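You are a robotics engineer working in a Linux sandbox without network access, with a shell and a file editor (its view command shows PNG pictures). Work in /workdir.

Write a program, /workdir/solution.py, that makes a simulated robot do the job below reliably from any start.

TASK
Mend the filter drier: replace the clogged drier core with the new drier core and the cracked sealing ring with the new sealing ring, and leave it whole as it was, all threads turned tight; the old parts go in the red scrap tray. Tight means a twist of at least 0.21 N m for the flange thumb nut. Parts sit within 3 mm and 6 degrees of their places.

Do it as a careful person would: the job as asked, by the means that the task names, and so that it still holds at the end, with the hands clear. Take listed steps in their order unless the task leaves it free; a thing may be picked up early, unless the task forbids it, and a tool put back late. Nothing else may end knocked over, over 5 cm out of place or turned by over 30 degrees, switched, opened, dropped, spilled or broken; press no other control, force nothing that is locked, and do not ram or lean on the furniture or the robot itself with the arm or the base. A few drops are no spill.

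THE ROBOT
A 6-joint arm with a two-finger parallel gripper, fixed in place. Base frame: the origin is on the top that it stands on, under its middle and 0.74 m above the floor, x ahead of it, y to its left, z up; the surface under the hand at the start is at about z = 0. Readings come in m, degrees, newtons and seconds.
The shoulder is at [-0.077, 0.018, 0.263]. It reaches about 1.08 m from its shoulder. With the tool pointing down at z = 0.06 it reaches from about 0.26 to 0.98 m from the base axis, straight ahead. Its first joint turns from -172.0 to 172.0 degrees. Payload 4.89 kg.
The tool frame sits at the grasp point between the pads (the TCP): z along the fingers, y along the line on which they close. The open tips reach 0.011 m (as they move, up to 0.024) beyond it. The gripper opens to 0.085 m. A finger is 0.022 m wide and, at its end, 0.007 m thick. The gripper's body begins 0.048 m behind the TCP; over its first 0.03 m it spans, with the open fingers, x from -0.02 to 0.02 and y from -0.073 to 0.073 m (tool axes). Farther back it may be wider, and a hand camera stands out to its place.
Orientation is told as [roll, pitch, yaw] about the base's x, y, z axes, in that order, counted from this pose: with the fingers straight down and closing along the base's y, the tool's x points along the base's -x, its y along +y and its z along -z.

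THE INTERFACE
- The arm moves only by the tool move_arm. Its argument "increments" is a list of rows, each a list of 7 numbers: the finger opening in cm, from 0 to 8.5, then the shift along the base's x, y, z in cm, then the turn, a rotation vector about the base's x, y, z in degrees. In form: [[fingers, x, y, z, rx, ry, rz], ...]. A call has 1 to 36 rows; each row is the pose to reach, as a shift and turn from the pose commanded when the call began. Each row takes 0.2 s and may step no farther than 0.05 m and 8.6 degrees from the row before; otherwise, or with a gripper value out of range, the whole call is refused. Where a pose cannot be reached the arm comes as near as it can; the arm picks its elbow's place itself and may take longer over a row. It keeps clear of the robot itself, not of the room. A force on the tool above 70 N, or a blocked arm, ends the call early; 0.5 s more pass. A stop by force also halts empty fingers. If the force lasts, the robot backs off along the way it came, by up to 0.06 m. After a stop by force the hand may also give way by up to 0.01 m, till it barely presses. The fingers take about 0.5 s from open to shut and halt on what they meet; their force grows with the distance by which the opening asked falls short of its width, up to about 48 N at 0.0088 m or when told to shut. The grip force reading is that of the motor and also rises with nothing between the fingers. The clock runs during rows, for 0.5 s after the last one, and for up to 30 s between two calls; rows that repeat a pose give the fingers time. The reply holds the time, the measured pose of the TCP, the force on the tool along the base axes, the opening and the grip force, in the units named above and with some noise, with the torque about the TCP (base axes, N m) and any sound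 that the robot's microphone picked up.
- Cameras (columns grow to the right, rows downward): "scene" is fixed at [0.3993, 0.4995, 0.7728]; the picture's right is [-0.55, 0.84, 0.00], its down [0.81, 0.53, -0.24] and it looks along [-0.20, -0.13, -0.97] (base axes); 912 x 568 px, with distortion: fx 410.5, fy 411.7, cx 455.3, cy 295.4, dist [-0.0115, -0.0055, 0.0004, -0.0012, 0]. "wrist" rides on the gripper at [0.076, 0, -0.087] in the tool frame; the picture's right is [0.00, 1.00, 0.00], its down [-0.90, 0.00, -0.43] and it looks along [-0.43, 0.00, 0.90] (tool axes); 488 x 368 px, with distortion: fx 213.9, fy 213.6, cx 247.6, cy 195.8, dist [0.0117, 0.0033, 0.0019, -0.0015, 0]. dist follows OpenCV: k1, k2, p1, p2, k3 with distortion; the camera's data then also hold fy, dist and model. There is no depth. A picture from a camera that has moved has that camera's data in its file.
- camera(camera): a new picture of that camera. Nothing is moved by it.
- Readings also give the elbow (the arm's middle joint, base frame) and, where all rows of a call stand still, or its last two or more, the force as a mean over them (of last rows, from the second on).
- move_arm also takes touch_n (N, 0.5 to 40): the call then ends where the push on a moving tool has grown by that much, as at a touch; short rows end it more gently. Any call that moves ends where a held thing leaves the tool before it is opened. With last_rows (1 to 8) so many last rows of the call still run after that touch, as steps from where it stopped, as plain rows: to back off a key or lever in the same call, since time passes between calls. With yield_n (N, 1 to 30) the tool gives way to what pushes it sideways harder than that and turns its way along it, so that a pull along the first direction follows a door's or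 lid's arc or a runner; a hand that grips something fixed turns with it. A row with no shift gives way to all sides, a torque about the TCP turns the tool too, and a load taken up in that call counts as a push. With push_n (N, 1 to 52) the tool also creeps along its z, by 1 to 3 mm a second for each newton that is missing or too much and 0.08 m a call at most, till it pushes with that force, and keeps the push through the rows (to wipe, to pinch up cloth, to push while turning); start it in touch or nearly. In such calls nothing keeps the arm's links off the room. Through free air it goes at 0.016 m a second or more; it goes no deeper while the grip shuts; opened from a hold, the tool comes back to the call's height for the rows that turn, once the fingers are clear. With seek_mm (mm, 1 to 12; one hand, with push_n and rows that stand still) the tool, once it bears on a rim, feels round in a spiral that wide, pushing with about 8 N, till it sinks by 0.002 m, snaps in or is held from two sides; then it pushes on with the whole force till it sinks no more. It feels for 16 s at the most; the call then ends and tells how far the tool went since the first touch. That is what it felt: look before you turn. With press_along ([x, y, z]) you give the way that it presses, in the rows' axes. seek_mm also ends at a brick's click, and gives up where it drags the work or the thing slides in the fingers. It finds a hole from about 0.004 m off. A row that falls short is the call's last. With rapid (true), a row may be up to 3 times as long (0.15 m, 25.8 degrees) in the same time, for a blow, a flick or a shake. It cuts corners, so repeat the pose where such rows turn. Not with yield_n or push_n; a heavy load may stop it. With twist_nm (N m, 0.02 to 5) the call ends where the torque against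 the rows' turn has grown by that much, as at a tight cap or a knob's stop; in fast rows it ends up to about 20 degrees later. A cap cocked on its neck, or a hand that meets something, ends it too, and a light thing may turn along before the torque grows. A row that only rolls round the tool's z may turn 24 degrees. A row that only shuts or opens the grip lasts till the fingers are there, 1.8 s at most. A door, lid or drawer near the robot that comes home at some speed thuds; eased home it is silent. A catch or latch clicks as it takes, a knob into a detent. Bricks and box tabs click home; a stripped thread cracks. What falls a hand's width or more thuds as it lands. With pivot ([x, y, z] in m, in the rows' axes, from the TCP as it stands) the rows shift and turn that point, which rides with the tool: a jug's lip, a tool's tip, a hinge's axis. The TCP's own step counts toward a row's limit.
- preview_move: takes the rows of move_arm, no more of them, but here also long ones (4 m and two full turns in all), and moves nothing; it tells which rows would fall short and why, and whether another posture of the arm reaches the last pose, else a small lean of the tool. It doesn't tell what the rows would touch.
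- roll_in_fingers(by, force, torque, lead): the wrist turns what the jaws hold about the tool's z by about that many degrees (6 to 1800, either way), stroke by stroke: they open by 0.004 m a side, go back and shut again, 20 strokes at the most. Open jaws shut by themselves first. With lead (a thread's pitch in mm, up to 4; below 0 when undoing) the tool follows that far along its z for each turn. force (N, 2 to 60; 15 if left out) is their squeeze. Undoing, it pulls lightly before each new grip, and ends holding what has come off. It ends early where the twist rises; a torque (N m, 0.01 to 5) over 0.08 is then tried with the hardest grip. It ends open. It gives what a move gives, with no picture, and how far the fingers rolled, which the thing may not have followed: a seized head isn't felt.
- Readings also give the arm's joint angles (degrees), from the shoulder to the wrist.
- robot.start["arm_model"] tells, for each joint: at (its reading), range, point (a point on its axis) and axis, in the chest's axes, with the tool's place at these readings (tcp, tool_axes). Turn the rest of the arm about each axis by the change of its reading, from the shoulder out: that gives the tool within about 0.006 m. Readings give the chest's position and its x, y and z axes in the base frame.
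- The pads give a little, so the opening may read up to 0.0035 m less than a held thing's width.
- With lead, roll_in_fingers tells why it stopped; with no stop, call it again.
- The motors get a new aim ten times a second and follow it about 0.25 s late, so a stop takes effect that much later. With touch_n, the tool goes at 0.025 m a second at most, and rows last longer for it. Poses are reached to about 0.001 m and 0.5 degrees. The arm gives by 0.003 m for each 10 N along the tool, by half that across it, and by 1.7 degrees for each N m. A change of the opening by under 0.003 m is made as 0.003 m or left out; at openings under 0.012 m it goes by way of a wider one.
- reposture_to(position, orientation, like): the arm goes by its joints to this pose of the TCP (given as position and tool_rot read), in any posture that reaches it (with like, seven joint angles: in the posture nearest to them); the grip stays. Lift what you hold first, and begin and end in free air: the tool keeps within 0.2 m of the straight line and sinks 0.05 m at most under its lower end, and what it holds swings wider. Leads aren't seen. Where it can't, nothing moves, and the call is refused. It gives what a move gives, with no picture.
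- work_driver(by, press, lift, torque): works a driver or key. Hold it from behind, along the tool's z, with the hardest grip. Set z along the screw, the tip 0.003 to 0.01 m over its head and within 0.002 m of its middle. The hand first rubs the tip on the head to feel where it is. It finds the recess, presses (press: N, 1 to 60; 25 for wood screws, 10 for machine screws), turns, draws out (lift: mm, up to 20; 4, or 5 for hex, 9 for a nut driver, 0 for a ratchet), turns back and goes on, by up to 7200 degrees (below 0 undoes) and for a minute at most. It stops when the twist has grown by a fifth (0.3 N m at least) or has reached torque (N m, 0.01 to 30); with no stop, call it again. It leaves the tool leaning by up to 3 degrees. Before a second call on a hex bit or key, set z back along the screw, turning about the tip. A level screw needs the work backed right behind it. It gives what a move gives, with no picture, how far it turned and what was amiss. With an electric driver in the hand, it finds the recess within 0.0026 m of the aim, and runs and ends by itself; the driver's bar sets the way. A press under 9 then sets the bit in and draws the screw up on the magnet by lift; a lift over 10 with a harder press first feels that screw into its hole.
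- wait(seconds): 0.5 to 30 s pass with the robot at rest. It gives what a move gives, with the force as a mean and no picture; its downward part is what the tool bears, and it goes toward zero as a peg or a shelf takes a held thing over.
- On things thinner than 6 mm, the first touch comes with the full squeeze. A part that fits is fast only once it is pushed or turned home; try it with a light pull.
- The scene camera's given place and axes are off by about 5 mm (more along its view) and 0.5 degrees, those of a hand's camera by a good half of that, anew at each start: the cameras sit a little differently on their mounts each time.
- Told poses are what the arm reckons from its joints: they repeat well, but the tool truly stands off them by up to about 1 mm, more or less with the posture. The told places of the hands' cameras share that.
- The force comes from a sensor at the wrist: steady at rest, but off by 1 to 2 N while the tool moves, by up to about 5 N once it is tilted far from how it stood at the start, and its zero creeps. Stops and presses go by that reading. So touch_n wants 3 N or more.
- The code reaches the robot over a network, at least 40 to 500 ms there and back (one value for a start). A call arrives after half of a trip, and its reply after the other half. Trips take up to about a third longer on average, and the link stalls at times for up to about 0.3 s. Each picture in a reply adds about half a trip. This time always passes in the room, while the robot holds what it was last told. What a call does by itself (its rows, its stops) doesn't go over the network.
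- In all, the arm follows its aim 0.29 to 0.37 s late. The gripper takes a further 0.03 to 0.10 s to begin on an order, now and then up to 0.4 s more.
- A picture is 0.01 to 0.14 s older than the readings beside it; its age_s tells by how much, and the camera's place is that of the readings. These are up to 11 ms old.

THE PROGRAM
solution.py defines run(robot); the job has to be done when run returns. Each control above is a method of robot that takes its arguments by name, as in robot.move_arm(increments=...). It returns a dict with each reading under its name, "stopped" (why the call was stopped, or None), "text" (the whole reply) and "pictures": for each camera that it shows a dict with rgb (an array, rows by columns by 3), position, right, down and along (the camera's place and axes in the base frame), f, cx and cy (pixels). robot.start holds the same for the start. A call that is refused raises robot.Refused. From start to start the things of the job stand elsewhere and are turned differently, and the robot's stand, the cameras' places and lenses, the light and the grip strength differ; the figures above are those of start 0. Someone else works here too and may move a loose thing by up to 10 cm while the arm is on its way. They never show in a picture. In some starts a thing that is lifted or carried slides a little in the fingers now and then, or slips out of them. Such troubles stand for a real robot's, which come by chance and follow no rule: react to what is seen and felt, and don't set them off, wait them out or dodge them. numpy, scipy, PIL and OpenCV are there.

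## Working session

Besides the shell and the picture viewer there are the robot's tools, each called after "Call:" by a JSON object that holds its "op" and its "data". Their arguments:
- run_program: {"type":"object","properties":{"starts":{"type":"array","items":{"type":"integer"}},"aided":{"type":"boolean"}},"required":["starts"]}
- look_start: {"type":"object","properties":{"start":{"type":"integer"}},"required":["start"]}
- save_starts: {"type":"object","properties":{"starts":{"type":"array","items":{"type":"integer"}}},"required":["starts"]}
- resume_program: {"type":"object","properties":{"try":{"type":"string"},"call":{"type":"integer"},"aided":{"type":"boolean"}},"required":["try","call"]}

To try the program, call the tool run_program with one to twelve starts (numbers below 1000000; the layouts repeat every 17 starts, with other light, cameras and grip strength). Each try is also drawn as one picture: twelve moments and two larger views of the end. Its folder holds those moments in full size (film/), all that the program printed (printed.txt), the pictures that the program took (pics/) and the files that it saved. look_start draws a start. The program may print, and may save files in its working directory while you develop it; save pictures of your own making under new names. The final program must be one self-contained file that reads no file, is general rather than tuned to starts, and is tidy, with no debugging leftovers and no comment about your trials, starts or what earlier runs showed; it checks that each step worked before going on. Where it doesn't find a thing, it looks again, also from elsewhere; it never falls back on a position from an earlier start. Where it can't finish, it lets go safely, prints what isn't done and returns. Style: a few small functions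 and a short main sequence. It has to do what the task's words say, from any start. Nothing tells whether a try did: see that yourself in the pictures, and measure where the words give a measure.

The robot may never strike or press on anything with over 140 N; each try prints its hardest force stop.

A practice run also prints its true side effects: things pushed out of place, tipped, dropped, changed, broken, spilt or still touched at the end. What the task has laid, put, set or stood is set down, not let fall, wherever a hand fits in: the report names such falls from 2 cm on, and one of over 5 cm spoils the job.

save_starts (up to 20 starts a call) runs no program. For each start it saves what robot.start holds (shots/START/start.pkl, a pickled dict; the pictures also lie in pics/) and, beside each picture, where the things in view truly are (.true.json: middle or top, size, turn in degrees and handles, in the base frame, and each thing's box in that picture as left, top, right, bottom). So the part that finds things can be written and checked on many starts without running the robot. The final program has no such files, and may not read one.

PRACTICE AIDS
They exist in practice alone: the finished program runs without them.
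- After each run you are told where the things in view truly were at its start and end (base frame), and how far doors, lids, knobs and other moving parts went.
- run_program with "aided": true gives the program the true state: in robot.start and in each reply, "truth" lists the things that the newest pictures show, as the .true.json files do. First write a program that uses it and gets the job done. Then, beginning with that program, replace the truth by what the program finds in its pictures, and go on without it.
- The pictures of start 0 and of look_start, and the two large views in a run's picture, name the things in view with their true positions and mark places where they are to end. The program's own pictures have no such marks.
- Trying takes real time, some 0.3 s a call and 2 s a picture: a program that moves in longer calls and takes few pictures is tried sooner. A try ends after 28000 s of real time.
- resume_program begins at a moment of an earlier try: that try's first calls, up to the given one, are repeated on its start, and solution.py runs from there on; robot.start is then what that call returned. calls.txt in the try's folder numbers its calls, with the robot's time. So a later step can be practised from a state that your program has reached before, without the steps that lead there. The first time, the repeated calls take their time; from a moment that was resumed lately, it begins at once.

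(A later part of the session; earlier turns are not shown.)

```bash
cd /workdir && cat src/a_head.py src/c_arm.py
```

```text
"""Mend the filter drier: fit the new core and sealing ring, and scrap the old ones."""
from collections import Counter, namedtuple
from dataclasses import dataclass
from functools import partial
from itertools import combinations, product

import cv2
import numpy as np
from scipy import ndimage
from scipy.optimize import least_squares
from scipy.signal import fftconvolve
from scipy.spatial.transform import Rotation

UP = np.array([0.0, 0.0, 1.0])
BASE_AXIS = np.array([.06, 0.0, 0.0])             # where the arm's first joint stands

# Sizes in m. seat: height of the part's foot on the drier. grip: height of the TCP over the foot.
# side: from the TCP to the part's axis. opening and squeeze: the finger openings asked round the
# part and on it. width: what a good hold reads.
Part = namedtuple("Part", "name colour radius bore height seat grip side opening squeeze width")
NUT = Part("thumb nut", "brass", .014, .0037, .016, .054, .027, 0, .040, 0, (.024, .033))
SHELL = Part("shell", "blue", .032, 0, .118, .044, .081, 0, .070, 0, (.048, .055))
NEW_CORE = Part("new core", "white", .0185, .0073, .075, .046, .056, 0, .060, 0, (.034, .043))
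OLD_CORE = NEW_CORE._replace(name="clogged core", colour="black")
NEW_RING = Part("new ring", "green", .0275, .021, .008, .036, .028, .0235, .020, .006, (.0075, .015))
OLD_RING = NEW_RING._replace(name="cracked ring", colour="black")
SQUASHED_RING = OLD_RING._replace(radius=.036, grip=.027, side=0, opening=.065, squeeze=.024, width=(.025, .06))
ALL_PARTS = Counter([NUT, NUT, SHELL, NEW_CORE, OLD_CORE, NEW_RING, OLD_RING])
NUT_HUB = .0085                                    # radius of the hub under a nut's wheel

# Each part as it looks lying on its side: boxes (from, to, half width) along its axis, from its foot.
OUTLINES = {NUT: [(0, .005, NUT_HUB), (.005, .016, .014)], SHELL: [(-.002, .009, .066), (0, .108, .0255)],
            NEW_CORE: [(0, .075, .0185)], OLD_CORE: [(0, .075, .0185)]}
SIDE_COLOURS = {NUT: ["brass"], SHELL: ["blue", "white"], NEW_CORE: ["white"], OLD_CORE: ["speckled"]}
LYING_MATCH = 1.3                                  # the least fit of an outline that counts, out of 2
PAD = .016                                         # from the TCP to where the pads hold a lying part
SLIDE = .015                                       # how far a carried part may slide down in the fingers

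STUD_SPAN, STUD_TOP = .056, .066                   # from the drier's middle to each stud, and their height
BLOCK_TOP = .036
TRAY_SIZE, TRAY_FLOOR, TRAY_RIM = (.17, .13), .004, .03
FLANGE_EYE = .012, .0045                           # radii of the flange's round ends and of their holes
THREAD_TURNS = 6
NUT_GRIP, STROKE_OPENING = .081, .036              # the TCP's height and the fingers' opening at a seated nut
HIGH, LOW = .42, .2                                # heights of the TCP that clear the leaflet, and the drier
TRIES = 10
TIGHT = .36                                        # N m, with a margin over what is asked


@dataclass(eq=False)
class Thing:
    """A part where it is: the place of its foot (if it lies, of its grip) and its direction."""
    part: Part
    place: np.ndarray
    yaw: float
    lies: bool = False


class Trouble(Exception):
    """A step cannot be finished."""


class Retry(Trouble):
    """A step went wrong in a way that another try may mend."""


class Slip(Retry):
    """The part in the fingers has shifted or is gone."""


def heading(degrees):
    return np.array([np.cos(np.radians(degrees)), np.sin(np.radians(degrees)), 0.0])


def bearing(vector):
    return np.degrees(np.arctan2(vector[1], vector[0]))


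def level(point, z):
    return np.array([point[0], point[1], z])


def apart(a, b):
    return np.linalg.norm(np.subtract(a, b)[..., :2], axis=-1)


def leaning(yaw, pitch):
    """The direction from the fingers to the wrist."""
    return np.sin(np.radians(pitch)) * heading(yaw) + np.cos(np.radians(pitch)) * UP


def nearest_turn(angle, to, period=360):
    return to + (angle - to + period / 2) % period - period / 2


# ---------------------------------------------------------------- moving

class Arm:
    """The robot, moved to absolute poses: a place, a yaw, and a pitch about the fingers' closing line."""

    REACH, HAND_LENGTH, CAMERA_BEHIND, SIDEWAYS, ROLL_LIMIT = .9, .16, .076, .127, 172

    def __init__(self, robot):
        self.robot, self.state = robot, robot.start
        self.opening = .085
        self.mount = np.zeros(6)
        self.load, self.side = None, 0.0      # the held part, and its offset along the closing line

    @property
    def position(self):
        return np.array(self.state["position"])

    @property
    def yaw(self):
        joints = self.state["joint angles"]
        return nearest_turn(self.state["tool_rot"][2], joints[0] - joints[-1])

    def neutral_yaw(self, place):
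        """The yaw at which the wrist's last joint stands in the middle of its range at this place."""
        return bearing(place - BASE_AXIS) - np.degrees(np.arcsin(self.SIDEWAYS / apart(place, BASE_AXIS)))

    def look(self, camera="wrist"):
        picture = self.robot.camera(camera=camera)["pictures"][camera]
        return View(picture, self.mount) if camera == "wrist" else View(picture)

    @property
    def gripping(self):
        return self.state["width"] > self.opening + .001 and self.state["gripper_force"] > 8

    def holds(self, part):
        return self.gripping and part.width[0] < self.state["width"] < part.width[1]

    def send(self, rows, **options):
        self.state = self.robot.move_arm(increments=np.array(rows, float).tolist(), **options)
        stopped = self.state["stopped"]
        if self.load and (not self.holds(self.load) or "left the tool" in (stopped or "")):
            raise Slip(f"the {self.load.name} slipped")
        return stopped

    def reach(self, to, yaw=None, pitch=0.0, step=.04, **options):
        """Head straight for a pose; returns why the move was stopped, if it was."""
        yaw = self.yaw if yaw is None else yaw
        if abs(yaw - self.yaw) > 170:
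            stopped = self.reach((self.position + to) / 2, (yaw + self.yaw) / 2, pitch, step, **options)
            if stopped:
                return stopped
        start, shift = np.r_[self.state["tool_rot"][:2], self.yaw], to - self.position
        turn = [0, pitch, yaw] - start
        count = int(np.clip(np.ceil(max(np.linalg.norm(shift) / step, np.linalg.norm(turn) / 8)), 1, 36))
        share = np.arange(1, count + 1)[:, None] / count
        turns = Rotation.from_euler("xyz", start + share * turn, True) * Rotation.from_euler("xyz", start, True).inv()
        rows = np.c_[np.full(count, 100 * self.opening), 100 * share * shift, turns.as_rotvec(degrees=True)]
        return self.send(rows, **options)

    def move(self, to, yaw=None, pitch=0.0, step=.04, slack=.006, **options):
        if self.reach(to, yaw, pitch, step, **options) or np.linalg.norm(self.position - to) > slack:
            raise Retry(f"the hand did not get to {np.round(to, 3)}")

    def rise(self, z):
        """Go straight up to this height, or as near to it as the arm reaches."""
        if self.position[2] < z - .003:
            self.move(level(self.position, z), slack=.1)

    def settle(self, to, yaw):
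        for _ in range(2):
            if np.linalg.norm((self.position - to) * [1, 1, .5]) > .0009 or abs(self.yaw - yaw) > 1:
                self.move(to, yaw)

    def feel(self, z, force=4, step=.005, pitch=0.0):
        """Go slowly up or down to this height; True if something is touched on the way."""
        return bool(self.reach(level(self.position, z), None, pitch, step, touch_n=force))

    def insert(self, seat_z):
        """Lower the held part till the TCP is at its seat's height, feeling for the way in if need be."""
        self.feel(seat_z - .008, 3, .003)
        if self.position[2] > seat_z + .003:
            self.send([[100 * self.opening, 0, 0, 0, 0, 0, 0]] * 4, push_n=6, seek_mm=4)
        return -.006 < self.position[2] - seat_z < .005

    def fingers(self, opening):
        self.opening = opening = min(opening, .085)
        self.send([[100 * opening, 0, 0, 0, 0, 0, 0]] * 2)

    def grip(self, part, z, side=0.0, pitch=0.0, slack=.004):
        """Lower the open fingers round a part till the TCP is at this height, and take hold."""
        if self.position[2] > z + .002:
            self.feel(z, pitch=pitch)
        if self.position[2] < z + slack:
            self.fingers(part.squeeze)
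        if not self.holds(part):
            raise Retry(f"the {part.name} was not gripped")
        self.load, self.side = part, side

    def release(self, opening):
        self.load = None
        self.fingers(opening)

    def strokes(self, turn, count, **options):
        """Turn a thumb nut stroke by stroke: shut, turn, open, turn back."""
        shut = [[0, 0, 0, 0, 0, 0, turn * share] for share in (0, .5, 1, 1)]
        opened = [[100 * STROKE_OPENING, 0, 0, 0, 0, 0, turn * share] for share in (1, .5, 0, 0)]
        self.opening = STROKE_OPENING
        return self.send((shut + opened) * count, **options)

    def venture(self, to, yaw=None):
        """Go slowly through space that is not known to be free, and turn back at a touch."""
        start = self.position, self.yaw
        if self.reach(to, yaw, touch_n=8):
            self.reach(*start)
            raise Retry("something is in the way")

    def swing(self, direction, z=HIGH):
        """Rise toward this height as far as the arm reaches, then go round the base's axis to this direction."""
        start, radius = bearing(self.position - BASE_AXIS), apart(self.position, BASE_AXIS)
        z = min(z, np.sqrt(max(self.REACH ** 2 - radius ** 2, 0)))
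        if z > self.position[2]:
            self.venture(level(self.position, z))
        z = self.position[2]
        for angle in np.linspace(start, direction, int(np.ceil(abs(direction - start) / 15)) + 1)[1:]:
            self.venture(level(BASE_AXIS + radius * heading(angle), z))


def spare_reach(place):
    """How far a place on the table lies inside the zone where the arm moves freely."""
    return min(.2 - abs(apart(place, BASE_AXIS) - .61), (place - BASE_AXIS) @ heading(5))


def hand_shape(opening, load=None, side=0.0):
    """The hand and its load as upright cylinders: x, y, radius and lowest z, counted from the TCP."""
    half = opening / 2
    finger = [(half + .004, .011, -.024), (half + .018, .016, .016), (half / 2 + .035, .02, .04), (.05, .025, .06)]
    shape = [(0, sign * y, radius, z) for y, radius, z in finger for sign in (1, -1)]
    shape += [(0, 0, .04, .048), (0, 0, .06, .09), (-Arm.CAMERA_BEHIND, 0, .03, .06)]
    if load:
        shape += [(x, side, radius, -load.grip - SLIDE) for x, radius, _ in part_shape(load)]
    return np.array(shape)


def part_shape(part):
    """A part as upright cylinders: offset along its yaw, radius and height."""
    if part.name == SHELL.name:
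        return [(0, .026, part.height), (0, part.radius, .008), (-.05, .02, .008), (.05, .02, .008)]
    return [(0, part.radius, part.height)]


def on_its_side(part):
    """The part as the hand has to reckon with it while it lies."""
    return part._replace(name="lying " + part.name, radius=np.hypot(part.grip - PAD, np.max(OUTLINES[part], 0)[2]),
                         height=2 * part.radius, grip=part.radius + PAD)


def lying_grips(part):
    """Ways to grip a lying part: the hand's turn from its axis, the offsets along and across that, and the span."""
    middle, give = part.height / 2 - (part.grip - PAD), min(.02, .35 * part.height)
    crosswise = [(turn, shift, 0, np.mean(part.width)) for shift in (0, -give, give) for turn in (0, 180)]
    endwise = [(turn, middle, shift, part.height) for shift in (0, -.007, .007) for turn in (90, -90)]
    return crosswise + endwise * (part is not SHELL)


def hand_over(arm, place, yaw, grip):
    """The TCP's place and yaw for this grip on a part that lies there in that direction."""
    turn, along, across, _ = grip
    neutral = arm.neutral_yaw(place)
    roll = np.clip(nearest_turn(yaw + turn - neutral, 0), 4 - arm.ROLL_LIMIT, arm.ROLL_LIMIT - 4)
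    return place + along * heading(yaw) + across * heading(yaw + 90), neutral + roll


class Bench:
    """What stands where round the drier, and the ways and places that this leaves free."""

    def __init__(self, middle, yaw):
        self.middle, self.yaw = middle, yaw
        self.along, self.across = heading(yaw), heading(yaw + 90)
        self.tray = None                               # middle and direction
        self.fixed = [Thing(part, self.seat(part, side), yaw)        # known to be on the drier or in the tray
                      for part, side in ((NUT, -1), (NUT, 1), (SHELL, 0), (OLD_CORE, 0), (OLD_RING, 0))]
        self.loose = []                                # the other parts, as last seen
        self.nut_places = {side: self.seat(NUT, side) for side in (-1, 1)}      # where each was left
        self.turns = {-1: 0.0, 1: 0.0}                 # how far each nut has been undone

    def at(self, along, across, z=0.0):
        return self.middle + along * self.along + across * self.across + z * UP

    def seat(self, part, side=0):
        return self.at(side * STUD_SPAN, 0, part.seat)

    def on_seat(self, part, side=0):
        """The thing of this kind that sits on or near its seat, if any."""
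        things = [thing for thing in self.fixed + self.loose if thing.part is part]
        return next((thing for thing in things if apart(thing.place, self.seat(part, side)) < .02), None)

    def fitted(self, part, side=0):
        return self.on_seat(part, side) in self.fixed

    def scrapped(self, part):
        middle, yaw = self.tray
        offsets = [thing.place - middle for thing in self.loose if thing.part is part]
        seen = any(abs(o @ heading(yaw)) < TRAY_SIZE[0] / 2 and abs(o @ heading(yaw + 90)) < TRAY_SIZE[1] / 2
                   for o in offsets)
        return seen or any(thing.part is part and thing.place[2] == TRAY_FLOOR for thing in self.fixed)

    def forget(self, thing):
        self.fixed = [other for other in self.fixed if other is not thing]
        self.loose = [other for other in self.loose if other is not thing]

    def on_table(self, points):
        """Whether the points lie in the working area and off the drier."""
        along, across = (points - self.middle) @ self.along, (points - self.middle) @ self.across
        return (abs(along) < .45) & (across > -.4) & (across < .25) & ((abs(along) > .08) | (abs(across) > .045))

    def obstacles(self, skip=None):
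        """Upright cylinders (x, y, radius, top) for the drier, the leaflet behind it, the tray and the parts."""
        found = [(self.at(a, 0), .036, STUD_TOP) for a in np.linspace(-.05, .05, 5)]
        found += [(self.at(side * a, 0), radius, BLOCK_TOP) for side in (-1, 1)
                  for a, radius in ((.08, .012), (.095, .009), (.107, .009), (.119, .009))]
        found += [(self.at(a, b), .01, .008) for a in (-.072, .072) for b in (-.033, .033)]
        found += [(self.at(a, b), .04, z) for a in np.linspace(-.18, .18, 10)
                  for b, z in ((.29, .17), (.35, .26), (.41, .38))]
        if self.tray:
            middle, yaw = self.tray
            found += [(middle + .01 * (a * heading(yaw) + b * heading(yaw + 90)), .008,
                       TRAY_RIM if abs(a) == 8 or abs(b) == 6 else TRAY_FLOOR)
                      for a in range(-8, 9) for b in range(-6, 7)]
        found += [(thing.place + x * heading(thing.yaw), radius, thing.place[2] + top)
                  for thing in self.fixed + self.loose if thing is not skip
                  for x, radius, top in part_shape(on_its_side(thing.part) if thing.lies else thing.part)]
        return np.array([(*place[:2], radius, top) for place, radius, top in found])

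    @staticmethod
    def gaps(shape, place, yaw, obstacles):
        """The sideways and the upward gap from each cylinder of the shape to each obstacle."""
        axes = (place + shape[:, :1] * heading(yaw) + shape[:, 1:2] * heading(yaw + 90))[:, None, :2]
        sideways = np.linalg.norm(axes - obstacles[:, :2], axis=2) - shape[:, 2:3] - obstacles[:, 2]
        return sideways, place[2] + shape[:, 3:] - obstacles[:, 3]

    def room(self, shape, place, yaw, obstacles):
        return np.maximum(*self.gaps(shape, place, yaw, obstacles)).min()

    def clear_height(self, shape, start, start_yaw, end, end_yaw):
        """The lowest height of the TCP at which the shape gets from one pose to the other."""
        obstacles, height = self.obstacles(), 0.0
        for share in np.linspace(0, 1, 41):
            place, yaw = level(start + share * (end - start), 0), start_yaw + share * (end_yaw - start_yaw)
            sideways, upward = self.gaps(shape, place, yaw, obstacles)
            height = max(height, .012 - upward[sideways < .01].min(initial=1))
        return height

    def best_grasp(self, arm, thing, liked_yaw):
        """The TCP's place, its yaw and the part's offset for the roomiest grip near the liked yaw."""
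        part, neutral = thing.part, arm.neutral_yaw(thing.place)
        if part.name == SHELL.name:
            return thing.place + part.grip * UP, nearest_turn(thing.yaw, liked_yaw, 180), 0.0
        shape, obstacles = hand_shape(part.opening), self.obstacles(thing)
        yaws = [yaw for yaw in liked_yaw + np.arange(-360, 361, 10) if abs(yaw - neutral) < 165]
        grasps = [(thing.place + part.grip * UP - side * heading(yaw + 90), yaw, side)
                  for yaw in yaws for side in (part.side, -part.side)]
        return max(grasps, key=lambda g: min(self.room(shape, *g[:2], obstacles), .015) - 3e-5 * abs(g[1] - liked_yaw))

    def best_lying_grasp(self, arm, thing, grips):
        """Of these grips on a fallen thing, the first that has room, or the roomiest; with the opening for it."""
        obstacles, z = self.obstacles(thing), on_its_side(thing.part).grip

        def merit(choice):
            place, yaw = hand_over(arm, thing.place, thing.yaw, choice[0])
            return min(self.room(hand_shape(choice[1]), level(place, z), yaw, obstacles), .004)

        return max(((grip, min(grip[3] + play, .085)) for grip, play in product(grips, (.028, .012))), key=merit)

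    def free_place(self, part, near):
        """A place on the table close by, with room for the part and for the hand round it."""
        obstacles = self.obstacles()
        size = max(abs(x) + radius for x, radius, _ in part_shape(part))
        margins = obstacles[:, 2] + size + .4 * np.clip(obstacles[:, 3], part.height, .16)

        def merit(place):
            gap = (np.linalg.norm(obstacles[:, :2] - place[:2], axis=1) - margins).min()
            return min(gap, .02, spare_reach(place)) - .05 * apart(place, near)

        return max((self.at(a, b) for a in np.linspace(-.2, .2, 41) for b in np.linspace(-.22, .2, 43)), key=merit)

    def turning_place(self, arm):
        """A place with room for the hand and the wrist to lean far forward and back."""
        sweep = np.array([(-.09, 0, .085, 0), (0, 0, .085, 0), (.07, 0, .085, 0), (.17, 0, .07, .09),
                          (-.16, 0, .07, .09), (-.24, 0, .07, .09), (-.24, -.12, .07, .09)])
        obstacles = self.obstacles()
        places = [self.at(a, b) for a in np.linspace(-.2, .2, 21) for b in np.linspace(-.27, .17, 23)]
        return max((place for place in places if spare_reach(place) > .03 and .48 < apart(place, BASE_AXIS) < .68),
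                   key=lambda place: self.room(sweep, place, arm.neutral_yaw(place), obstacles))

    def stroke_range(self, arm, side):
        """The yaws between which the hand can turn a nut, with its camera away from the shell."""
        neutral = arm.neutral_yaw(self.at(side * STUD_SPAN, 0))
        inward = nearest_turn(self.yaw + 90 + 90 * side, neutral)
        low, high = max(inward - 37, neutral - arm.ROLL_LIMIT), min(inward + 37, neutral + arm.ROLL_LIMIT)
        stroke = min(46, high - low)
        low = np.clip(inward - stroke / 2, low, high - stroke)
        return low, low + stroke


def travel(arm, bench, to, yaw, slack=.006):
    """Go up and over, no higher than the way needs, then down to a pose, ready to stop at a touch."""
    shape = hand_shape(arm.state["width"], arm.load, arm.side)
    height = bench.clear_height(shape, arm.position, arm.yaw, to, yaw)
    arm.rise(max(height, min(to[2], LOW)))
    over = level(to, max(height, to[2], min(arm.position[2], LOW)))
    arm.move(over, yaw, slack=max(slack, .06))
    if np.linalg.norm(arm.position - to) > .003:
        arm.move(to, yaw, step=.005, slack=slack, touch_n=8)


def look_from(arm, bench, place, yaw):
    """A view from this pose, or from as near to it as the hand safely gets."""
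    lowest = bench.clear_height(hand_shape(arm.opening), place, yaw, place, yaw)
    travel(arm, bench, level(place, max(place[2], lowest)), yaw, slack=.3)
    return arm.look()
```

```bash
cd /workdir && cat src/d_job.py
```

```text
# ---------------------------------------------------------------- finding

def measure_drier(arm, guess):
    """Look the guess over from above; if it is the drier, measure it and the hand camera on its nuts."""
    arm.swing(bearing(guess - BASE_AXIS))
    for back in (.08, .03, .12):
        yaw = arm.neutral_yaw(guess) + 90
        arm.venture(level(guess + back * heading(yaw), HIGH), yaw)
        view = arm.look()
        flange = spot_flange(view, guess)
        if flange:
            break
        guess = min(spot_driers(view), key=lambda place: apart(place, guess), default=guess)
    else:
        return None
    rough = Bench(flange[0], nearest_turn(flange[1], arm.neutral_yaw(guess), 180))
    pictures = []
    for across, turn in ((.04, 90), (-.04, 90), (-.04, -90), (.04, -90)):
        arm.move(rough.at(0, across, LOW), rough.yaw + turn)
        pictures.append(arm.look().picture)
    fit = calibrate(pictures, rough.middle, rough.yaw)
    if fit is None:
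        return None
    middle, yaw, arm.mount = fit
    return Bench(middle, yaw)


def find_drier(arm):
    """Lift the hand over anything that its wrist overhangs, and look round for the drier."""
    start, z = bearing(arm.position - BASE_AXIS), arm.position[2] + arm.HAND_LENGTH
    for direction in start + np.array([0, -35, 35, -70, 70]):
        try:
            scene = arm.look("scene")
            arm.swing(direction, z)
            for view in (scene, arm.look()):
                guesses = [place for place in spot_driers(view) if (place - BASE_AXIS) @ heading(direction) > .2]
                bench = guesses and measure_drier(arm, guesses[0])
                if bench:
                    return bench
        except Retry as mishap:
            print(f"Looking elsewhere: {mishap}.")
    raise Trouble("the drier is not to be seen")


def spot_things(view, bench, part):
    """The parts of one kind that stand on the table or have come to rest on their seats."""
    if part is SHELL:
        places = spot_shell(view, bench.middle, .45, bench.on_table)
        if Plan(view, bench.at(0, 0, .15), .01, .002).colour("blue").mean() > .3:
            places = places or [bench.seat(SHELL)]
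    else:
        places = [place for place in spot_parts(view, part, bench.middle, .45) if bench.on_table(place)]
        for side in (-1, 1) if part is NUT else (0,):
            places += spot_parts(view, part, bench.seat(part, side), .016, part.seat)
    return [Thing(part, place, bench.yaw) for place in places]


def spot_fallen(views, bench, part, others):
    """The part of this kind that has dropped onto the drier's block or lies on its side, if one is seen."""
    def clear(points):
        gaps = [apart(points, other.place) - other.part.radius - .006 for other in others if other.part is not SHELL]
        return np.min([apart(points, bench.middle) - .03, *gaps], 0) > 0

    for view in views if part is not SHELL else []:
        for place in filter(clear, spot_parts(view, part, bench.middle, .11, BLOCK_TOP)):
            return [Thing(part, place, bench.yaw)]
    matches = [spot_lying(view, part, bench.middle, .45, lambda points: bench.on_table(points) & clear(points))
               for view in views if part in OUTLINES]
    score, *pose = max(matches, key=lambda match: match[0], default=[0])
    return [Thing(part, *pose, True)] if score > LYING_MATCH else []


def survey(arm, bench):
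    """Find the tray and the loose parts afresh, from further places while some are missing."""
    turn = 90 if arm.yaw > bench.yaw else -90
    missing, tray, seen, views = ALL_PARTS - Counter(thing.part for thing in bench.fixed), None, [], []
    for along, across, turn in ((0, -turn / 3000, turn), (0, turn / 3000, -turn),
                                (-.16, 0, -turn), (.16, 0, -turn), (0, -.15, 90)):
        views.append(look_from(arm, bench, bench.at(along, across, .33), bench.yaw + turn))
        tray = tray or spot_tray(views[-1], bench.middle, .4)
        for part in +missing:
            for thing in spot_things(views[-1], bench, part):
                known = [other.place for other in bench.fixed + seen if other.part is part]
                if missing[part] and all(apart(thing.place, place) > .025 for place in known):
                    seen.append(thing)
                    missing[part] -= 1
        if tray and not +missing:
            break
    for part in missing.elements():
        seen += spot_fallen(views, bench, part, bench.fixed + seen)
    bench.tray, bench.loose = tray, seen
    if not tray:
        raise Trouble("the scrap tray is not to be seen")


# ---------------------------------------------------------------- picking up and putting down

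def loose_one(bench, part):
    for thing in bench.loose:
        if thing.part is part:
            return thing
    raise Retry(f"the {part.name} is not to be seen")


def look_closer(arm, bench, thing, liked_yaw):
    """Hover over a loose thing and measure it; False if it does not stand there."""
    part = thing.part
    for turn in (0, 30, -30, 0):
        place, yaw, _ = bench.best_grasp(arm, thing, liked_yaw + turn)
        before = thing.place
        if part is SHELL:
            view = look_from(arm, bench, level(place + arm.CAMERA_BEHIND * heading(yaw), LOW), yaw)
            poses, rough = shell_poses(view, before), spot_shell(view, before, .1, bench.on_table)
        else:
            view = look_from(arm, bench, level(place, before[2] + part.height + .075), yaw)
            poses, rough = [(found, thing.yaw) for found in spot_parts(view, part, before, .05, before[2])], []
        found = poses or [(guess, thing.yaw) for guess in rough] or [(before, thing.yaw)]
        thing.place, thing.yaw = min(found, key=lambda pose: apart(pose[0], before))
        if poses and apart(thing.place, before) < .008:
            break
    return bool(poses) and (part is not NUT or right_way_up(view, thing.place))


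def still_there(view, thing, yaw):
    mark, radii = thing.place + thing.part.height * UP, (thing.part.radius, thing.part.bore)
    if thing.part is SHELL:
        mark, radii = thing.place - STUD_SPAN * heading(yaw) + .006 * UP, FLANGE_EYE
    seen, fit = circle(view, mark, radii, .006)
    return fit > .14 and apart(seen, mark) < .0025


def quarter_turn(arm, part, place):
    """Grip a lying part with the hand leaning forward, lean back to stand it up, and let go."""
    yaw, hold = arm.neutral_yaw(place), part.grip - PAD
    arm.fingers(part.opening + .012)

    def tcp(z, pitch):
        return level(place, z) + PAD * leaning(yaw, pitch)

    arm.move(tcp(part.radius + .06, 0), yaw)
    arm.move(tcp(part.radius + .06, 50), yaw, 50)
    arm.grip(part, tcp(part.radius, 50)[2], pitch=50, slack=.012)
    for pitch in (50, 0, -35):
        arm.move(tcp(np.hypot(hold, part.radius) + .008, pitch), yaw, pitch)
    arm.feel(tcp(hold - .004, -35)[2], 3, .003, -35)
    arm.release(part.opening + .008)
    arm.move(arm.position + (part.height - hold + .03) * UP, yaw, -35)
    arm.move(arm.position, yaw)


def look_down_on(arm, bench, thing):
    """Measure a thing that does not stand as it should; returns how many quarter turns will right it."""
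    part, yaw = thing.part, arm.neutral_yaw(thing.place)
    for _ in range(2):
        lookout = level(thing.place + arm.CAMERA_BEHIND * heading(yaw), .07 + 1.5 * part.height)
        view = look_from(arm, bench, lookout, yaw)
        upside_down = spot_parts(view, NUT, thing.place, .02) if part is NUT else []
        score, *pose = spot_lying(view, part, thing.place, .05, bench.on_table)
        if not upside_down and score < LYING_MATCH:
            raise Retry(f"the {part.name} is not where it was")
        thing.place, thing.yaw = (upside_down[0], yaw) if upside_down else pose
    return 2 if upside_down else 1


def stand_up(arm, bench, thing):
    """Take a fallen thing to where there is room, lay it out in line with the arm and turn it upright."""
    part, quarters = thing.part, look_down_on(arm, bench, thing)
    grips = lying_grips(part) if quarters == 1 else [(turn, 0, 0, 2 * part.radius) for turn in range(0, 360, 30)]
    grip, opening = bench.best_lying_grasp(arm, thing, grips)
    held = on_its_side(part) if quarters == 1 else part
    place, yaw = hand_over(arm, thing.place, thing.yaw, grip)
    arm.fingers(opening)
    travel(arm, bench, level(place, held.height + .04), yaw)
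    arm.grip(held._replace(opening=opening, width=(grip[3] - .005, grip[3] + .005)), held.grip, slack=.015)
    arm.load = arm.load._replace(grip=arm.position[2])
    bench.forget(thing)
    draw_off(arm, arm.position[2] + .03, 15)
    place = bench.turning_place(arm)
    over, yaw = hand_over(arm, place, arm.neutral_yaw(place), grip)
    travel(arm, bench, level(over, arm.load.grip + .018), yaw)
    set_down(arm)
    for quarter in range(quarters):
        quarter_turn(arm, part, place + .008 * quarter * heading(arm.neutral_yaw(place)))


def pick_up(arm, bench, thing, liked_yaw):
    """Measure a loose thing from close by and grip it; one that has fallen over is stood up first."""
    part = thing.part
    arm.fingers(part.opening)
    if thing.lies or not look_closer(arm, bench, thing, liked_yaw):
        if part not in OUTLINES:
            raise Retry(f"the {part.name} is not where it was")
        stand_up(arm, bench, thing)
        raise Retry(f"the {part.name} had to be stood up")
    place, yaw, side = bench.best_grasp(arm, thing, liked_yaw)
    above = level(place, thing.place[2] + part.height + .04)
    travel(arm, bench, above, yaw)
    arm.settle(above, yaw)
    if not still_there(arm.look(), thing, yaw):
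        raise Retry(f"the {part.name} has moved")
    arm.grip(part, place[2], side)
    bench.forget(thing)


def grip_on_drier(arm, bench, thing, part, z, yaw):
    """Come down round a thing on the drier and grip it as that part, with the TCP at this height."""
    arm.fingers(part.opening)
    above = level(thing.place, max(part.seat + part.height + .025, z + .02))
    travel(arm, bench, above, yaw)
    arm.settle(above, yaw)
    arm.grip(part, z)
    bench.forget(thing)


def take(arm, bench, part):
    """Grip a core or the shell, be it on the drier or on the table."""
    thing = bench.on_seat(part)
    if thing:
        grip_on_drier(arm, bench, thing, part, part.seat + part.grip, bench.yaw)
    else:
        pick_up(arm, bench, loose_one(bench, part), bench.yaw)


def draw_off(arm, z, force):
    """Lift the held part off its seat, but do not force it."""
    part = arm.load
    if arm.feel(z, force):
        arm.release(part.opening)
        raise Retry(f"the {part.name} does not come off")


def set_down(arm, floor=0.0):
    """Lower the held part till it stands on the floor below, let go and rise."""
    part = arm.load
    arm.feel(floor + part.grip - .004 - .008 * (part.height > .01), 3, .003)
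    arm.release(part.opening)
    arm.move(level(arm.position, floor + part.height + .05))


def park(arm, bench):
    """Stand the held part on a free place of the table."""
    part = arm.load
    place = bench.free_place(part, arm.position)
    yaw = bench.best_grasp(arm, Thing(part, place, bench.yaw), arm.yaw)[1]
    travel(arm, bench, level(place - arm.side * heading(yaw + 90), part.grip + .018), yaw)
    set_down(arm)
    bench.loose.append(Thing(part, place, yaw))
    return place


def let_go(arm, bench):
    """Leave the hand empty and clear, without dropping what it still holds."""
    if arm.load and arm.gripping:
        arm.load = arm.load._replace(width=(0, .085))
        try:
            park(arm, bench)
        except Slip:
            pass
    arm.release(max(arm.opening, arm.state["width"] + .008 * arm.gripping))
    arm.rise(LOW)
    arm.fingers(.06)


def scrap(arm, bench, part):
    """Set the held part down in the tray: the core at its far end, the ring at the end that the core leaves free."""
    cores = [thing.place for thing in bench.fixed + bench.loose if thing.part is OLD_CORE]
    for _ in range(3):
        middle, yaw = bench.tray
        ends = middle + .035 * heading(yaw), middle - .035 * heading(yaw)
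        place = max(ends, key=lambda end: apart(end, cores[0] if cores else bench.middle))
        travel(arm, bench, level(place - arm.side * heading(arm.yaw + 90), TRAY_RIM + part.grip + .03), arm.yaw)
        bench.tray = spot_tray(arm.look(), middle, .12) or bench.tray
        if apart(bench.tray[0], middle) < .015:
            break
    set_down(arm, TRAY_FLOOR)
    bench.fixed.append(Thing(part, level(place, TRAY_FLOOR), bench.yaw))


def seen_home(arm, bench, part):
    """Look whether a ring or a core sits right in its seat."""
    arm.move(bench.at(0, 0, part.seat + part.height + .066), bench.yaw)
    arm.fingers(.065)
    places = spot_parts(arm.look(), part, bench.middle, .02, part.seat)
    return bool(places) and apart(places[0], bench.middle) < .0025


# ---------------------------------------------------------------- the steps

def take_nut_off(arm, bench, side):
    stud, nut = bench.seat(NUT, side), bench.on_seat(NUT, side)
    low, high = bench.stroke_range(arm, side)
    arm.fingers(STROKE_OPENING)
    travel(arm, bench, level(stud, .12), low)
    arm.settle(level(stud, .1), low)
    while bench.turns[side] < THREAD_TURNS + 3:
        place = level(stud, NUT_GRIP + .004 * min(bench.turns[side] / 5, 1))
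        if arm.position[2] > place[2] + .005 and arm.feel(place[2]):
            raise Retry("the fingers did not get round the nut")
        arm.settle(place, low)
        if bench.turns[side] > THREAD_TURNS + .2:
            arm.grip(NUT, place[2])
            bench.forget(nut)
            arm.move(arm.position, (low + high) / 2)
            if not arm.feel(STUD_TOP + NUT.grip + .006, 6, .002):
                arm.move(level(bench.at(side * .1, 0), arm.position[2]))
                bench.nut_places[side] = park(arm, bench)
                return
            bench.fixed.append(nut)
            arm.release(STROKE_OPENING)
            arm.move(place, low)
        if arm.strokes(high - low, 4):
            raise Retry("a stroke on the nut was blocked")
        bench.turns[side] += 4 * min(high - low, 45) / 360
    raise Trouble("the nut does not come off")


def take_shell_off(arm, bench):
    take(arm, bench, SHELL)
    draw_off(arm, STUD_TOP + SHELL.grip + .004, 25)
    arm.move(level(arm.position, OLD_CORE.seat + OLD_CORE.height + SHELL.grip + .012), step=.02)
    park(arm, bench)


def scrap_core(arm, bench):
    take(arm, bench, OLD_CORE)
    if arm.position[2] > OLD_CORE.seat + OLD_CORE.grip / 2:
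        draw_off(arm, STUD_TOP + OLD_CORE.grip + .012, 38)
    scrap(arm, bench, OLD_CORE)


def scrap_ring(arm, bench):
    ring = bench.on_seat(OLD_RING)
    if ring:
        grip_on_drier(arm, bench, ring, SQUASHED_RING, OLD_RING.seat + .021, bench.yaw)
        arm.move(level(arm.position, STUD_TOP + SQUASHED_RING.grip + .012), step=.005)
    else:
        pick_up(arm, bench, loose_one(bench, OLD_RING), bench.yaw)
    scrap(arm, bench, OLD_RING)


def fit_ring(arm, bench):
    ring = bench.on_seat(NEW_RING)
    if ring:
        for yaw in (bench.yaw + 90, bench.yaw):              # a pinch each way centres it, and it drops home
            arm.fingers(.08)
            travel(arm, bench, bench.at(0, 0, .09), yaw)
            arm.feel(NEW_RING.seat + .023)
            arm.fingers(2 * NEW_RING.radius)
            arm.fingers(.065)
        bench.forget(ring)
    else:
        pick_up(arm, bench, loose_one(bench, NEW_RING), bench.yaw)
        above = bench.at(0, -.96 * arm.side, STUD_TOP + NEW_RING.grip + .006)
        travel(arm, bench, above, bench.yaw)
        arm.settle(above, bench.yaw)
        arm.feel(.075, 3, .002)
        arm.release(.014)
        arm.move(level(arm.position, .11))
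    if not seen_home(arm, bench, NEW_RING):
        raise Retry("the new ring is not in its seat")
    bench.fixed.append(Thing(NEW_RING, bench.seat(NEW_RING), bench.yaw))


def fit_core(arm, bench):
    take(arm, bench, NEW_CORE)
    above = bench.at(0, 0, STUD_TOP + NEW_CORE.grip + .01)
    travel(arm, bench, above, bench.yaw)
    arm.settle(above, bench.yaw)
    top = arm.position + (NEW_CORE.height - NEW_CORE.grip) * UP
    if apart(circle(arm.look(), top, (NEW_CORE.radius, NEW_CORE.bore), .015)[0], top) > .0035:
        raise Slip("the new core has shifted in the fingers")
    if not arm.insert(NEW_CORE.seat + NEW_CORE.grip):
        raise Retry("the new core does not go onto its spigot")
    arm.release(NEW_CORE.opening)
    if not seen_home(arm, bench, NEW_CORE):
        raise Retry("the new core is not in its seat")
    bench.fixed.append(Thing(NEW_CORE, bench.seat(NEW_CORE), bench.yaw))


def fit_shell(arm, bench):
    take(arm, bench, SHELL)
    above = bench.at(0, 0, NEW_CORE.seat + NEW_CORE.height + SHELL.grip + .008)
    travel(arm, bench, above, bench.yaw)
    arm.settle(above, bench.yaw)
    arm.feel(STUD_TOP + SHELL.grip + .004)
    if not arm.insert(SHELL.seat + SHELL.grip):
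        raise Retry("the shell does not go onto its studs")
    arm.release(SHELL.opening)
    bench.fixed.append(Thing(SHELL, bench.seat(SHELL), bench.yaw))


def tighten(arm, stud, low, high):
    """Inch a seated nut on till the wrist feels the full twist; True if it is tight."""
    arm.fingers(STROKE_OPENING)
    arm.settle(level(stud, NUT_GRIP), arm.yaw if arm.yaw > low + 20 else min(arm.yaw + 45, high))
    zero, twist = arm.state["ft_torque"][2], 0.0
    arm.fingers(0)
    while twist < TIGHT and arm.yaw > low + 1:
        arm.send([[0, 0, 0, 0, 0, 0, -2.5]])
        twist = max(twist, arm.state["ft_torque"][2] - zero)
    arm.fingers(STROKE_OPENING)
    return twist > .8 * TIGHT


def start_nut(arm, bench, side, yaw):
    """Set a nut on its stud, unless one has landed there."""
    stud, nut, places = bench.seat(NUT, side), bench.on_seat(NUT, side), bench.nut_places
    above = level(stud, STUD_TOP + NUT.grip + .006)
    if nut:
        grip_on_drier(arm, bench, nut, NUT, NUT_GRIP + .004, yaw)
    else:
        nuts = [thing for thing in bench.loose if thing.part is NUT] or [loose_one(bench, NUT)]
        pick_up(arm, bench, min(nuts, key=lambda n: apart(n.place, places[side]) - apart(n.place, places[-side])), yaw)
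        travel(arm, bench, bench.at(side * .1, 0, above[2]), yaw)
    if apart(arm.position, stud) > .004:
        arm.rise(above[2])
        arm.settle(above, yaw)
    if not arm.insert(NUT_GRIP + .004):
        raise Retry("the nut does not go onto its stud")
    arm.load = None


def fit_nut(arm, bench, side):
    stud = bench.seat(NUT, side)
    low, high = bench.stroke_range(arm, side)
    start_nut(arm, bench, side, high)
    arm.strokes(low - high, 1)
    for turns in np.arange(0, THREAD_TURNS + 3, 4 * min(high - low, 45) / 360):
        arm.settle(level(stud, NUT_GRIP + .004 * max(1 - turns / 4, 0)), high)
        if arm.strokes(low - high, 4, twist_nm=.15) and tighten(arm, stud, low, high):
            break
    else:
        raise Trouble("the nut does not get tight")
    if turns < THREAD_TURNS - 2:
        raise Trouble("the nut binds before it is down")
    bench.fixed.append(Thing(NUT, stud, bench.yaw))


STEPS = [
    ("take the near nut off", partial(take_nut_off, side=-1), lambda bench: not bench.on_seat(NUT, -1)),
    ("take the far nut off", partial(take_nut_off, side=1), lambda bench: not bench.on_seat(NUT, 1)),
    ("take the shell off", take_shell_off, lambda bench: not bench.on_seat(SHELL)),
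    ("scrap the clogged core", scrap_core, lambda bench: bench.scrapped(OLD_CORE)),
    ("scrap the cracked ring", scrap_ring, lambda bench: bench.scrapped(OLD_RING)),
    ("fit the new ring", fit_ring, lambda bench: bench.fitted(NEW_RING)),
    ("fit the new core", fit_core, lambda bench: bench.fitted(NEW_CORE)),
    ("fit the shell", fit_shell, lambda bench: bench.fitted(SHELL)),
    ("tighten the far nut", partial(fit_nut, side=1), lambda bench: bench.fitted(NUT, 1)),
    ("tighten the near nut", partial(fit_nut, side=-1), lambda bench: bench.fitted(NUT, -1)),
]


def carry_out(arm, bench, action, is_done):
    """Do one step and look the bench over; after a mishap the step is taken up again."""
    for _ in range(TRIES):
        try:
            action(arm, bench)
        except Retry as mishap:
            print(f"Trying again: {mishap}.")
            let_go(arm, bench)
        survey(arm, bench)
        if is_done(bench):
            return
    raise Trouble("it went wrong at every try")


def run(robot):
    arm, bench, steps = Arm(robot), None, list(STEPS)
    try:
        bench = find_drier(arm)
        survey(arm, bench)
        while steps:
            carry_out(arm, bench, *steps[0][1:])
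            steps.pop(0)
        print("Done: the drier is mended and the old parts are in the scrap tray.")
    except (Trouble, robot.Refused) as trouble:
        print(f"Not done ({trouble}): " + ", ".join(step[0] for step in steps) + ".")
    if bench:
        try:
            let_go(arm, bench)
        except (Trouble, robot.Refused) as trouble:
            print(f"Not clear of the work: {trouble}.")
```

```bash
cd /workdir && cat src/b_see.py
```

```text
# ---------------------------------------------------------------- seeing

class View:
    """A picture with its camera; mount corrects the camera's told place and axes."""

    def __init__(self, picture, mount=np.zeros(6)):
        axes = np.array([picture["right"], picture["down"], picture["along"]])
        self.picture = picture
        self.rgb = np.float32(picture["rgb"])
        self.eye = picture["position"] + mount[:3] @ axes
        self.axes = Rotation.from_rotvec(mount[3:]).as_matrix() @ axes
        r, g, b = sample = self.rgb[::4, ::4].reshape(-1, 3).T
        tan = (g > 70) & (r > g) & (r < 1.4 * g) & (b < .88 * g) & (b > .6 * g)
        self.table = np.median(sample[:, tan] if tan.any() else sample, 1)

    def pixels(self, points):
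        lens = self.picture
        x, y, depth = np.moveaxis((points - self.eye) @ self.axes.T, -1, 0)
        x, y = np.clip(np.array([x, y]) / np.maximum(depth, 1e-4), -2, 2)
        k1, k2, p1, p2, k3 = lens["dist"]
        r = x * x + y * y
        column = lens["f"] * (x * k + 2 * p1 * x * y + p2 * (r + 2 * x * x)) + lens["cx"]
        row = lens["fy"] * (y * k + 2 * p2 * x * y + p1 * (r + 2 * y * y)) + lens["cy"]
        return np.stack([column, row], -1)

    def shows(self, points, margin=0):
        pixels = self.pixels(points)
        return ((pixels > margin) & (pixels + margin < self.rgb.shape[1::-1])).all(-1)


class Plan:
    """What a view shows of a level square, redrawn as if seen from straight above."""

    def __init__(self, view, middle, half, cell):
        steps = np.arange(-round(half / cell), round(half / cell) + 1) * cell
        self.cell = cell
        self.points = middle + np.stack([*np.meshgrid(steps, steps), np.zeros((len(steps),) * 2)], -1)
        self.offset = np.hypot(steps, steps[:, None])
        self.shown = view.shows(self.points)
        pixels = np.float32(view.pixels(self.points))
        self.rgb = cv2.remap(view.rgb, pixels, None, cv2.INTER_LINEAR, borderMode=cv2.BORDER_REPLICATE)
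        self.table = view.table

    def colour(self, name):
        """The cells of one colour; pale colours are judged against the table's."""
        r, g, b = np.moveaxis(self.rgb + 10, -1, 0)
        redder, light, bluer = np.moveaxis(np.log((self.rgb + 10) / (self.table + 10)), -1, 0)
        redder, bluer = redder - light, bluer - light
        return self.shown & {
            "red": (r > 1.6 * g) & (b > .7 * g),
            "green": (g > 1.25 * r) & (g > 1.15 * b),
            "blue": (bluer - redder > .44) & (bluer > .2) & (light > -1.3),
            "table": (abs(redder) < .1) & (abs(bluer) < .1) & (light > -.7),
            "black": (light < -.55) & (abs(redder) < .3),
            "white": (bluer > .03) & (bluer < .35) & (redder > -.25) & (light > -.2),
            "brass": ((bluer < -.15) | (light > .35) | (g > 250)) & (abs(redder) < .3),
            "speckled": self.band(abs(light - self.band(light, 0, .005)), 0, .004) > .12,
        }[name]

    def spokes(self, radius):
        steps = np.arange(-int(radius / self.cell) - 4, int(radius / self.cell) + 5) * self.cell
        return steps + 1j * steps[:, None]

    def band(self, values, inner, outer):
        """The mean of the values in a ring round each cell."""
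        radius = abs(self.spokes(outer))
        ring = np.float32((radius >= inner) & (radius <= outer))
        return cv2.filter2D(np.float32(values), -1, ring / ring.sum())

    def roundness(self, *radii):
        """How well the edges round each cell fit circles of these radii; 1 at best."""
        smooth = cv2.GaussianBlur(self.rgb, (0, 0), 1)
        slope = (cv2.Sobel(smooth, -1, 1, 0) + 1j * cv2.Sobel(smooth, -1, 0, 1)) / (8000 * self.cell)
        strongest = ndimage.maximum_filter((abs(slope) ** 2).sum(-1), int(.004 / self.cell) | 1)
        spokes = self.spokes(max(radii))
        rings = [np.exp(-((abs(spokes) - radius) / (1.2 * self.cell)) ** 2) for radius in radii]
        kernel = np.average([ring / ring.sum() for ring in rings], 0, np.sqrt(radii))
        edges = (slope ** 2).sum(-1) / (strongest + 36)
        return fftconvolve(edges, kernel * np.exp(-2j * np.angle(spokes)), "same").real

    def outline(self, boxes, inside, round_it, step):
        """The best fit of a shape made of boxes to what should be in it and round it: score, place and direction."""
        spokes, best = self.spokes(1.2 * np.abs(boxes).max() + .01), (-1, None, 0)
        for yaw in range(0, 360, step):
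            local = spokes * np.exp(-1j * np.radians(yaw))
            gap = np.min([np.maximum.reduce([start - local.real, local.real - end, abs(local.imag) - half])
                          for start, end, half in boxes], 0)
            score = sum(cv2.filter2D(np.float32(values), -1, area / area.sum(), borderType=cv2.BORDER_CONSTANT)
                        for values, area in ((inside, gap < 0), (round_it, (gap > 0) & (gap < .008))))
            if score.max() > best[0]:
                top = self.points.reshape(-1, 3)[score.argmax()]
                near = (score > score.max() - .005) & (np.linalg.norm(self.points - top, axis=-1) < .02)
                best = score.max(), level(self.points[near].mean(0), 0), yaw
        return best

    def peaks(self, score, least, spacing=.02):
        """The places where the score peaks, the best first."""
        tops = (score == ndimage.maximum_filter(score, int(spacing / self.cell) * 2 + 1)) & (score > least)
        return self.points[tops][np.argsort(-score[tops])]

    def blobs(self, mask, least, most, gap=.01):
        """The points of each patch whose area lies in this range; narrow gaps are bridged."""
        joined = ndimage.binary_dilation(mask, iterations=max(1, int(gap / 2 / self.cell)))
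        labels = ndimage.label(joined)[0] * mask
        areas = np.bincount(labels.ravel()) * self.cell ** 2
        return [self.points[labels == i] for i in range(1, len(areas)) if least < areas[i] < most]


def circle(view, guess, radii, reach):
    """The exact middle of level circles near the guess, and how well they fit."""
    plan = Plan(view, guess, reach + max(radii) + .003, .0004)
    score = np.where(plan.offset < reach, plan.roundness(*radii), -1)
    i, j = np.unravel_index(score.argmax(), score.shape)
    top = np.s_[i - 2:i + 3, j - 2:j + 3]
    weights = np.maximum(score[top] - .85 * score[i, j], 1e-9)
    return np.average(plan.points[top].reshape(-1, 3), 0, weights.ravel()), score[i, j]


def long_axis(points):
    offsets = (points - points.mean(0)) @ [1, 1j, 0]
    return np.degrees(np.angle((offsets ** 2).sum())) / 2


def spot_driers(view):
    """Rough places of blue things of the drier's size on the table; those beside the red tray come first."""
    plan = Plan(view, .06 * UP, 1.0, .003)
    surround = plan.band(plan.colour("table"), .1, .15) / (plan.band(plan.shown, .1, .15) + .01)
    tray = np.minimum(plan.band(plan.colour("red"), .21, .3) / .04, 1)
    fill = np.minimum(plan.band(plan.colour("blue"), 0, .06), .6)
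    return plan.peaks(fill * surround * (1 + 3 * tray) * (abs(plan.offset - .62) < .28), .2, .15)


def spot_flange(view, guess):
    """The middle and direction of the pair of nuts on the flange, or None."""
    plan = Plan(view, level(guess, STUD_TOP), .15, .001)
    for a, b in combinations(plan.peaks(plan.roundness(NUT.radius), .3)[:6], 2):
        if abs(apart(a, b) - 2 * STUD_SPAN) < .006:
            return level((a + b) / 2, 0), bearing(b - a)
    return None


def calibrate(pictures, middle, yaw):
    """Fit the drier's middle and direction and the hand camera's mount to views of the two nuts."""
    def nut_top(x, side):
        return level(x, STUD_TOP) + side * STUD_SPAN * heading(x[2])

    def misfit(x):
        errors = [(View(picture, x[3:]).pixels(nut_top(x, side)) - pixel) / .3 for picture, side, pixel in seen]
        return np.concatenate(errors + [x[3:6] / .003, x[6:] / .005])

    x = np.r_[middle[:2], yaw, np.zeros(6)]
    for reach in (.016, .003):
        seen = []
        for picture in pictures:
            view = View(picture, x[3:])
            for side in (-1, 1):
                top, score = circle(view, nut_top(x, side), (NUT.radius, NUT.bore), reach)
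                if score > .2:
                    seen.append((picture, side, view.pixels(top)))
        x = least_squares(misfit, x, x_scale=[.001, .001, 1] + [.002] * 6, loss="soft_l1", f_scale=2).x
    if len(seen) < 1.5 * len(pictures) or np.median(abs(misfit(x))) > 2:
        return None
    return level(x, 0), x[2], x[3:]


def spot_tray(view, guess, reach):
    """The middle and direction of the red tray, which may be partly hidden, or None."""
    plan = Plan(view, level(guess, .7 * TRAY_RIM), reach + .11, .003)
    box = -TRAY_SIZE[0] / 2, TRAY_SIZE[0] / 2, TRAY_SIZE[1] / 2
    score, *pose = plan.outline([box], 1.0 * plan.colour("red") - plan.colour("table"), 0 * plan.shown, 5)
    return pose if score > .25 else None


def spot_lying(view, part, guess, reach, allowed):
    """The best match for a part on its side: score, where to grip it, and the direction from its foot to its top."""
    plan = Plan(view, level(guess, part.radius), reach + part.height, .001 if part is NUT else .002)
    inside = np.any([plan.colour(name) for name in SIDE_COLOURS[part]], 0)
    boxes = np.array(OUTLINES[part]) - (part.grip - PAD) * np.array([1, 1, 0])
    return plan.outline(boxes, inside & allowed(plan.points), (plan.colour("table") | plan.colour("red")) & ~inside, 10)


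def spot_parts(view, part, guess, reach, foot=0.0):
    """The places of upright nuts, cores or rings of one kind near the guess, the clearest first."""
    plan = Plan(view, level(guess, foot + part.height), reach + part.radius, .001)
    face = part.bore + .001, part.radius - .001
    score = plan.roundness(part.radius, part.bore) * plan.band(plan.colour(part.colour), *face)
    if part in (NUT, NEW_CORE):
        light = np.log(plan.rgb[..., 1] + 10)
        score *= np.clip((plan.band(light, *face) - plan.band(light, 0, .8 * part.bore)) / .3, 0, 1)
    tops = plan.peaks(score * (plan.offset < reach), .22)
    return [level(circle(view, top, (part.radius, part.bore), .002)[0], foot) for top in tops]


def right_way_up(view, place):
    """Seen at a slant, an upturned nut shows the edge of its hub and the wider mouth of its bore."""
    hub, mouth, bore = (circle(view, place + NUT.height * UP, [radius], .003)[1]
                        for radius in (NUT_HUB, NUT.bore + .001, NUT.bore))
    return hub + .3 * (mouth - bore) < .13


def spot_shell(view, guess, reach, allowed):
    """The rough places of shells that stand, wholly in view, on the allowed part of the table."""
    plan = Plan(view, level(guess, SHELL.height / 2), reach + .08, .002)
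    middles = [blob.mean(0) for blob in plan.blobs(plan.colour("blue") & allowed(plan.points), .002, .02, .04)]
    return [level(middle, 0) for middle in middles if view.shows(middle, 45)]


def shell_poses(view, guess):
    """The shell's exact place and direction, from the two eyes of its flange as seen from above."""
    plan = Plan(view, level(guess, .006), .08, .001)
    blob = max(plan.blobs(plan.colour("blue") & (plan.offset < .08), .002, 1), key=len, default=None)
    if blob is None:
        return []
    arm = STUD_SPAN * heading(long_axis(blob))
    (a, fit_a), (b, fit_b) = (circle(view, blob.mean(0) + side * arm, FLANGE_EYE, .012) for side in (-1, 1))
    if min(fit_a, fit_b) < .2 or abs(apart(a, b) - 2 * STUD_SPAN) > .003:
        return []
    return [(level((a + b) / 2, 0), bearing(b - a))]
```

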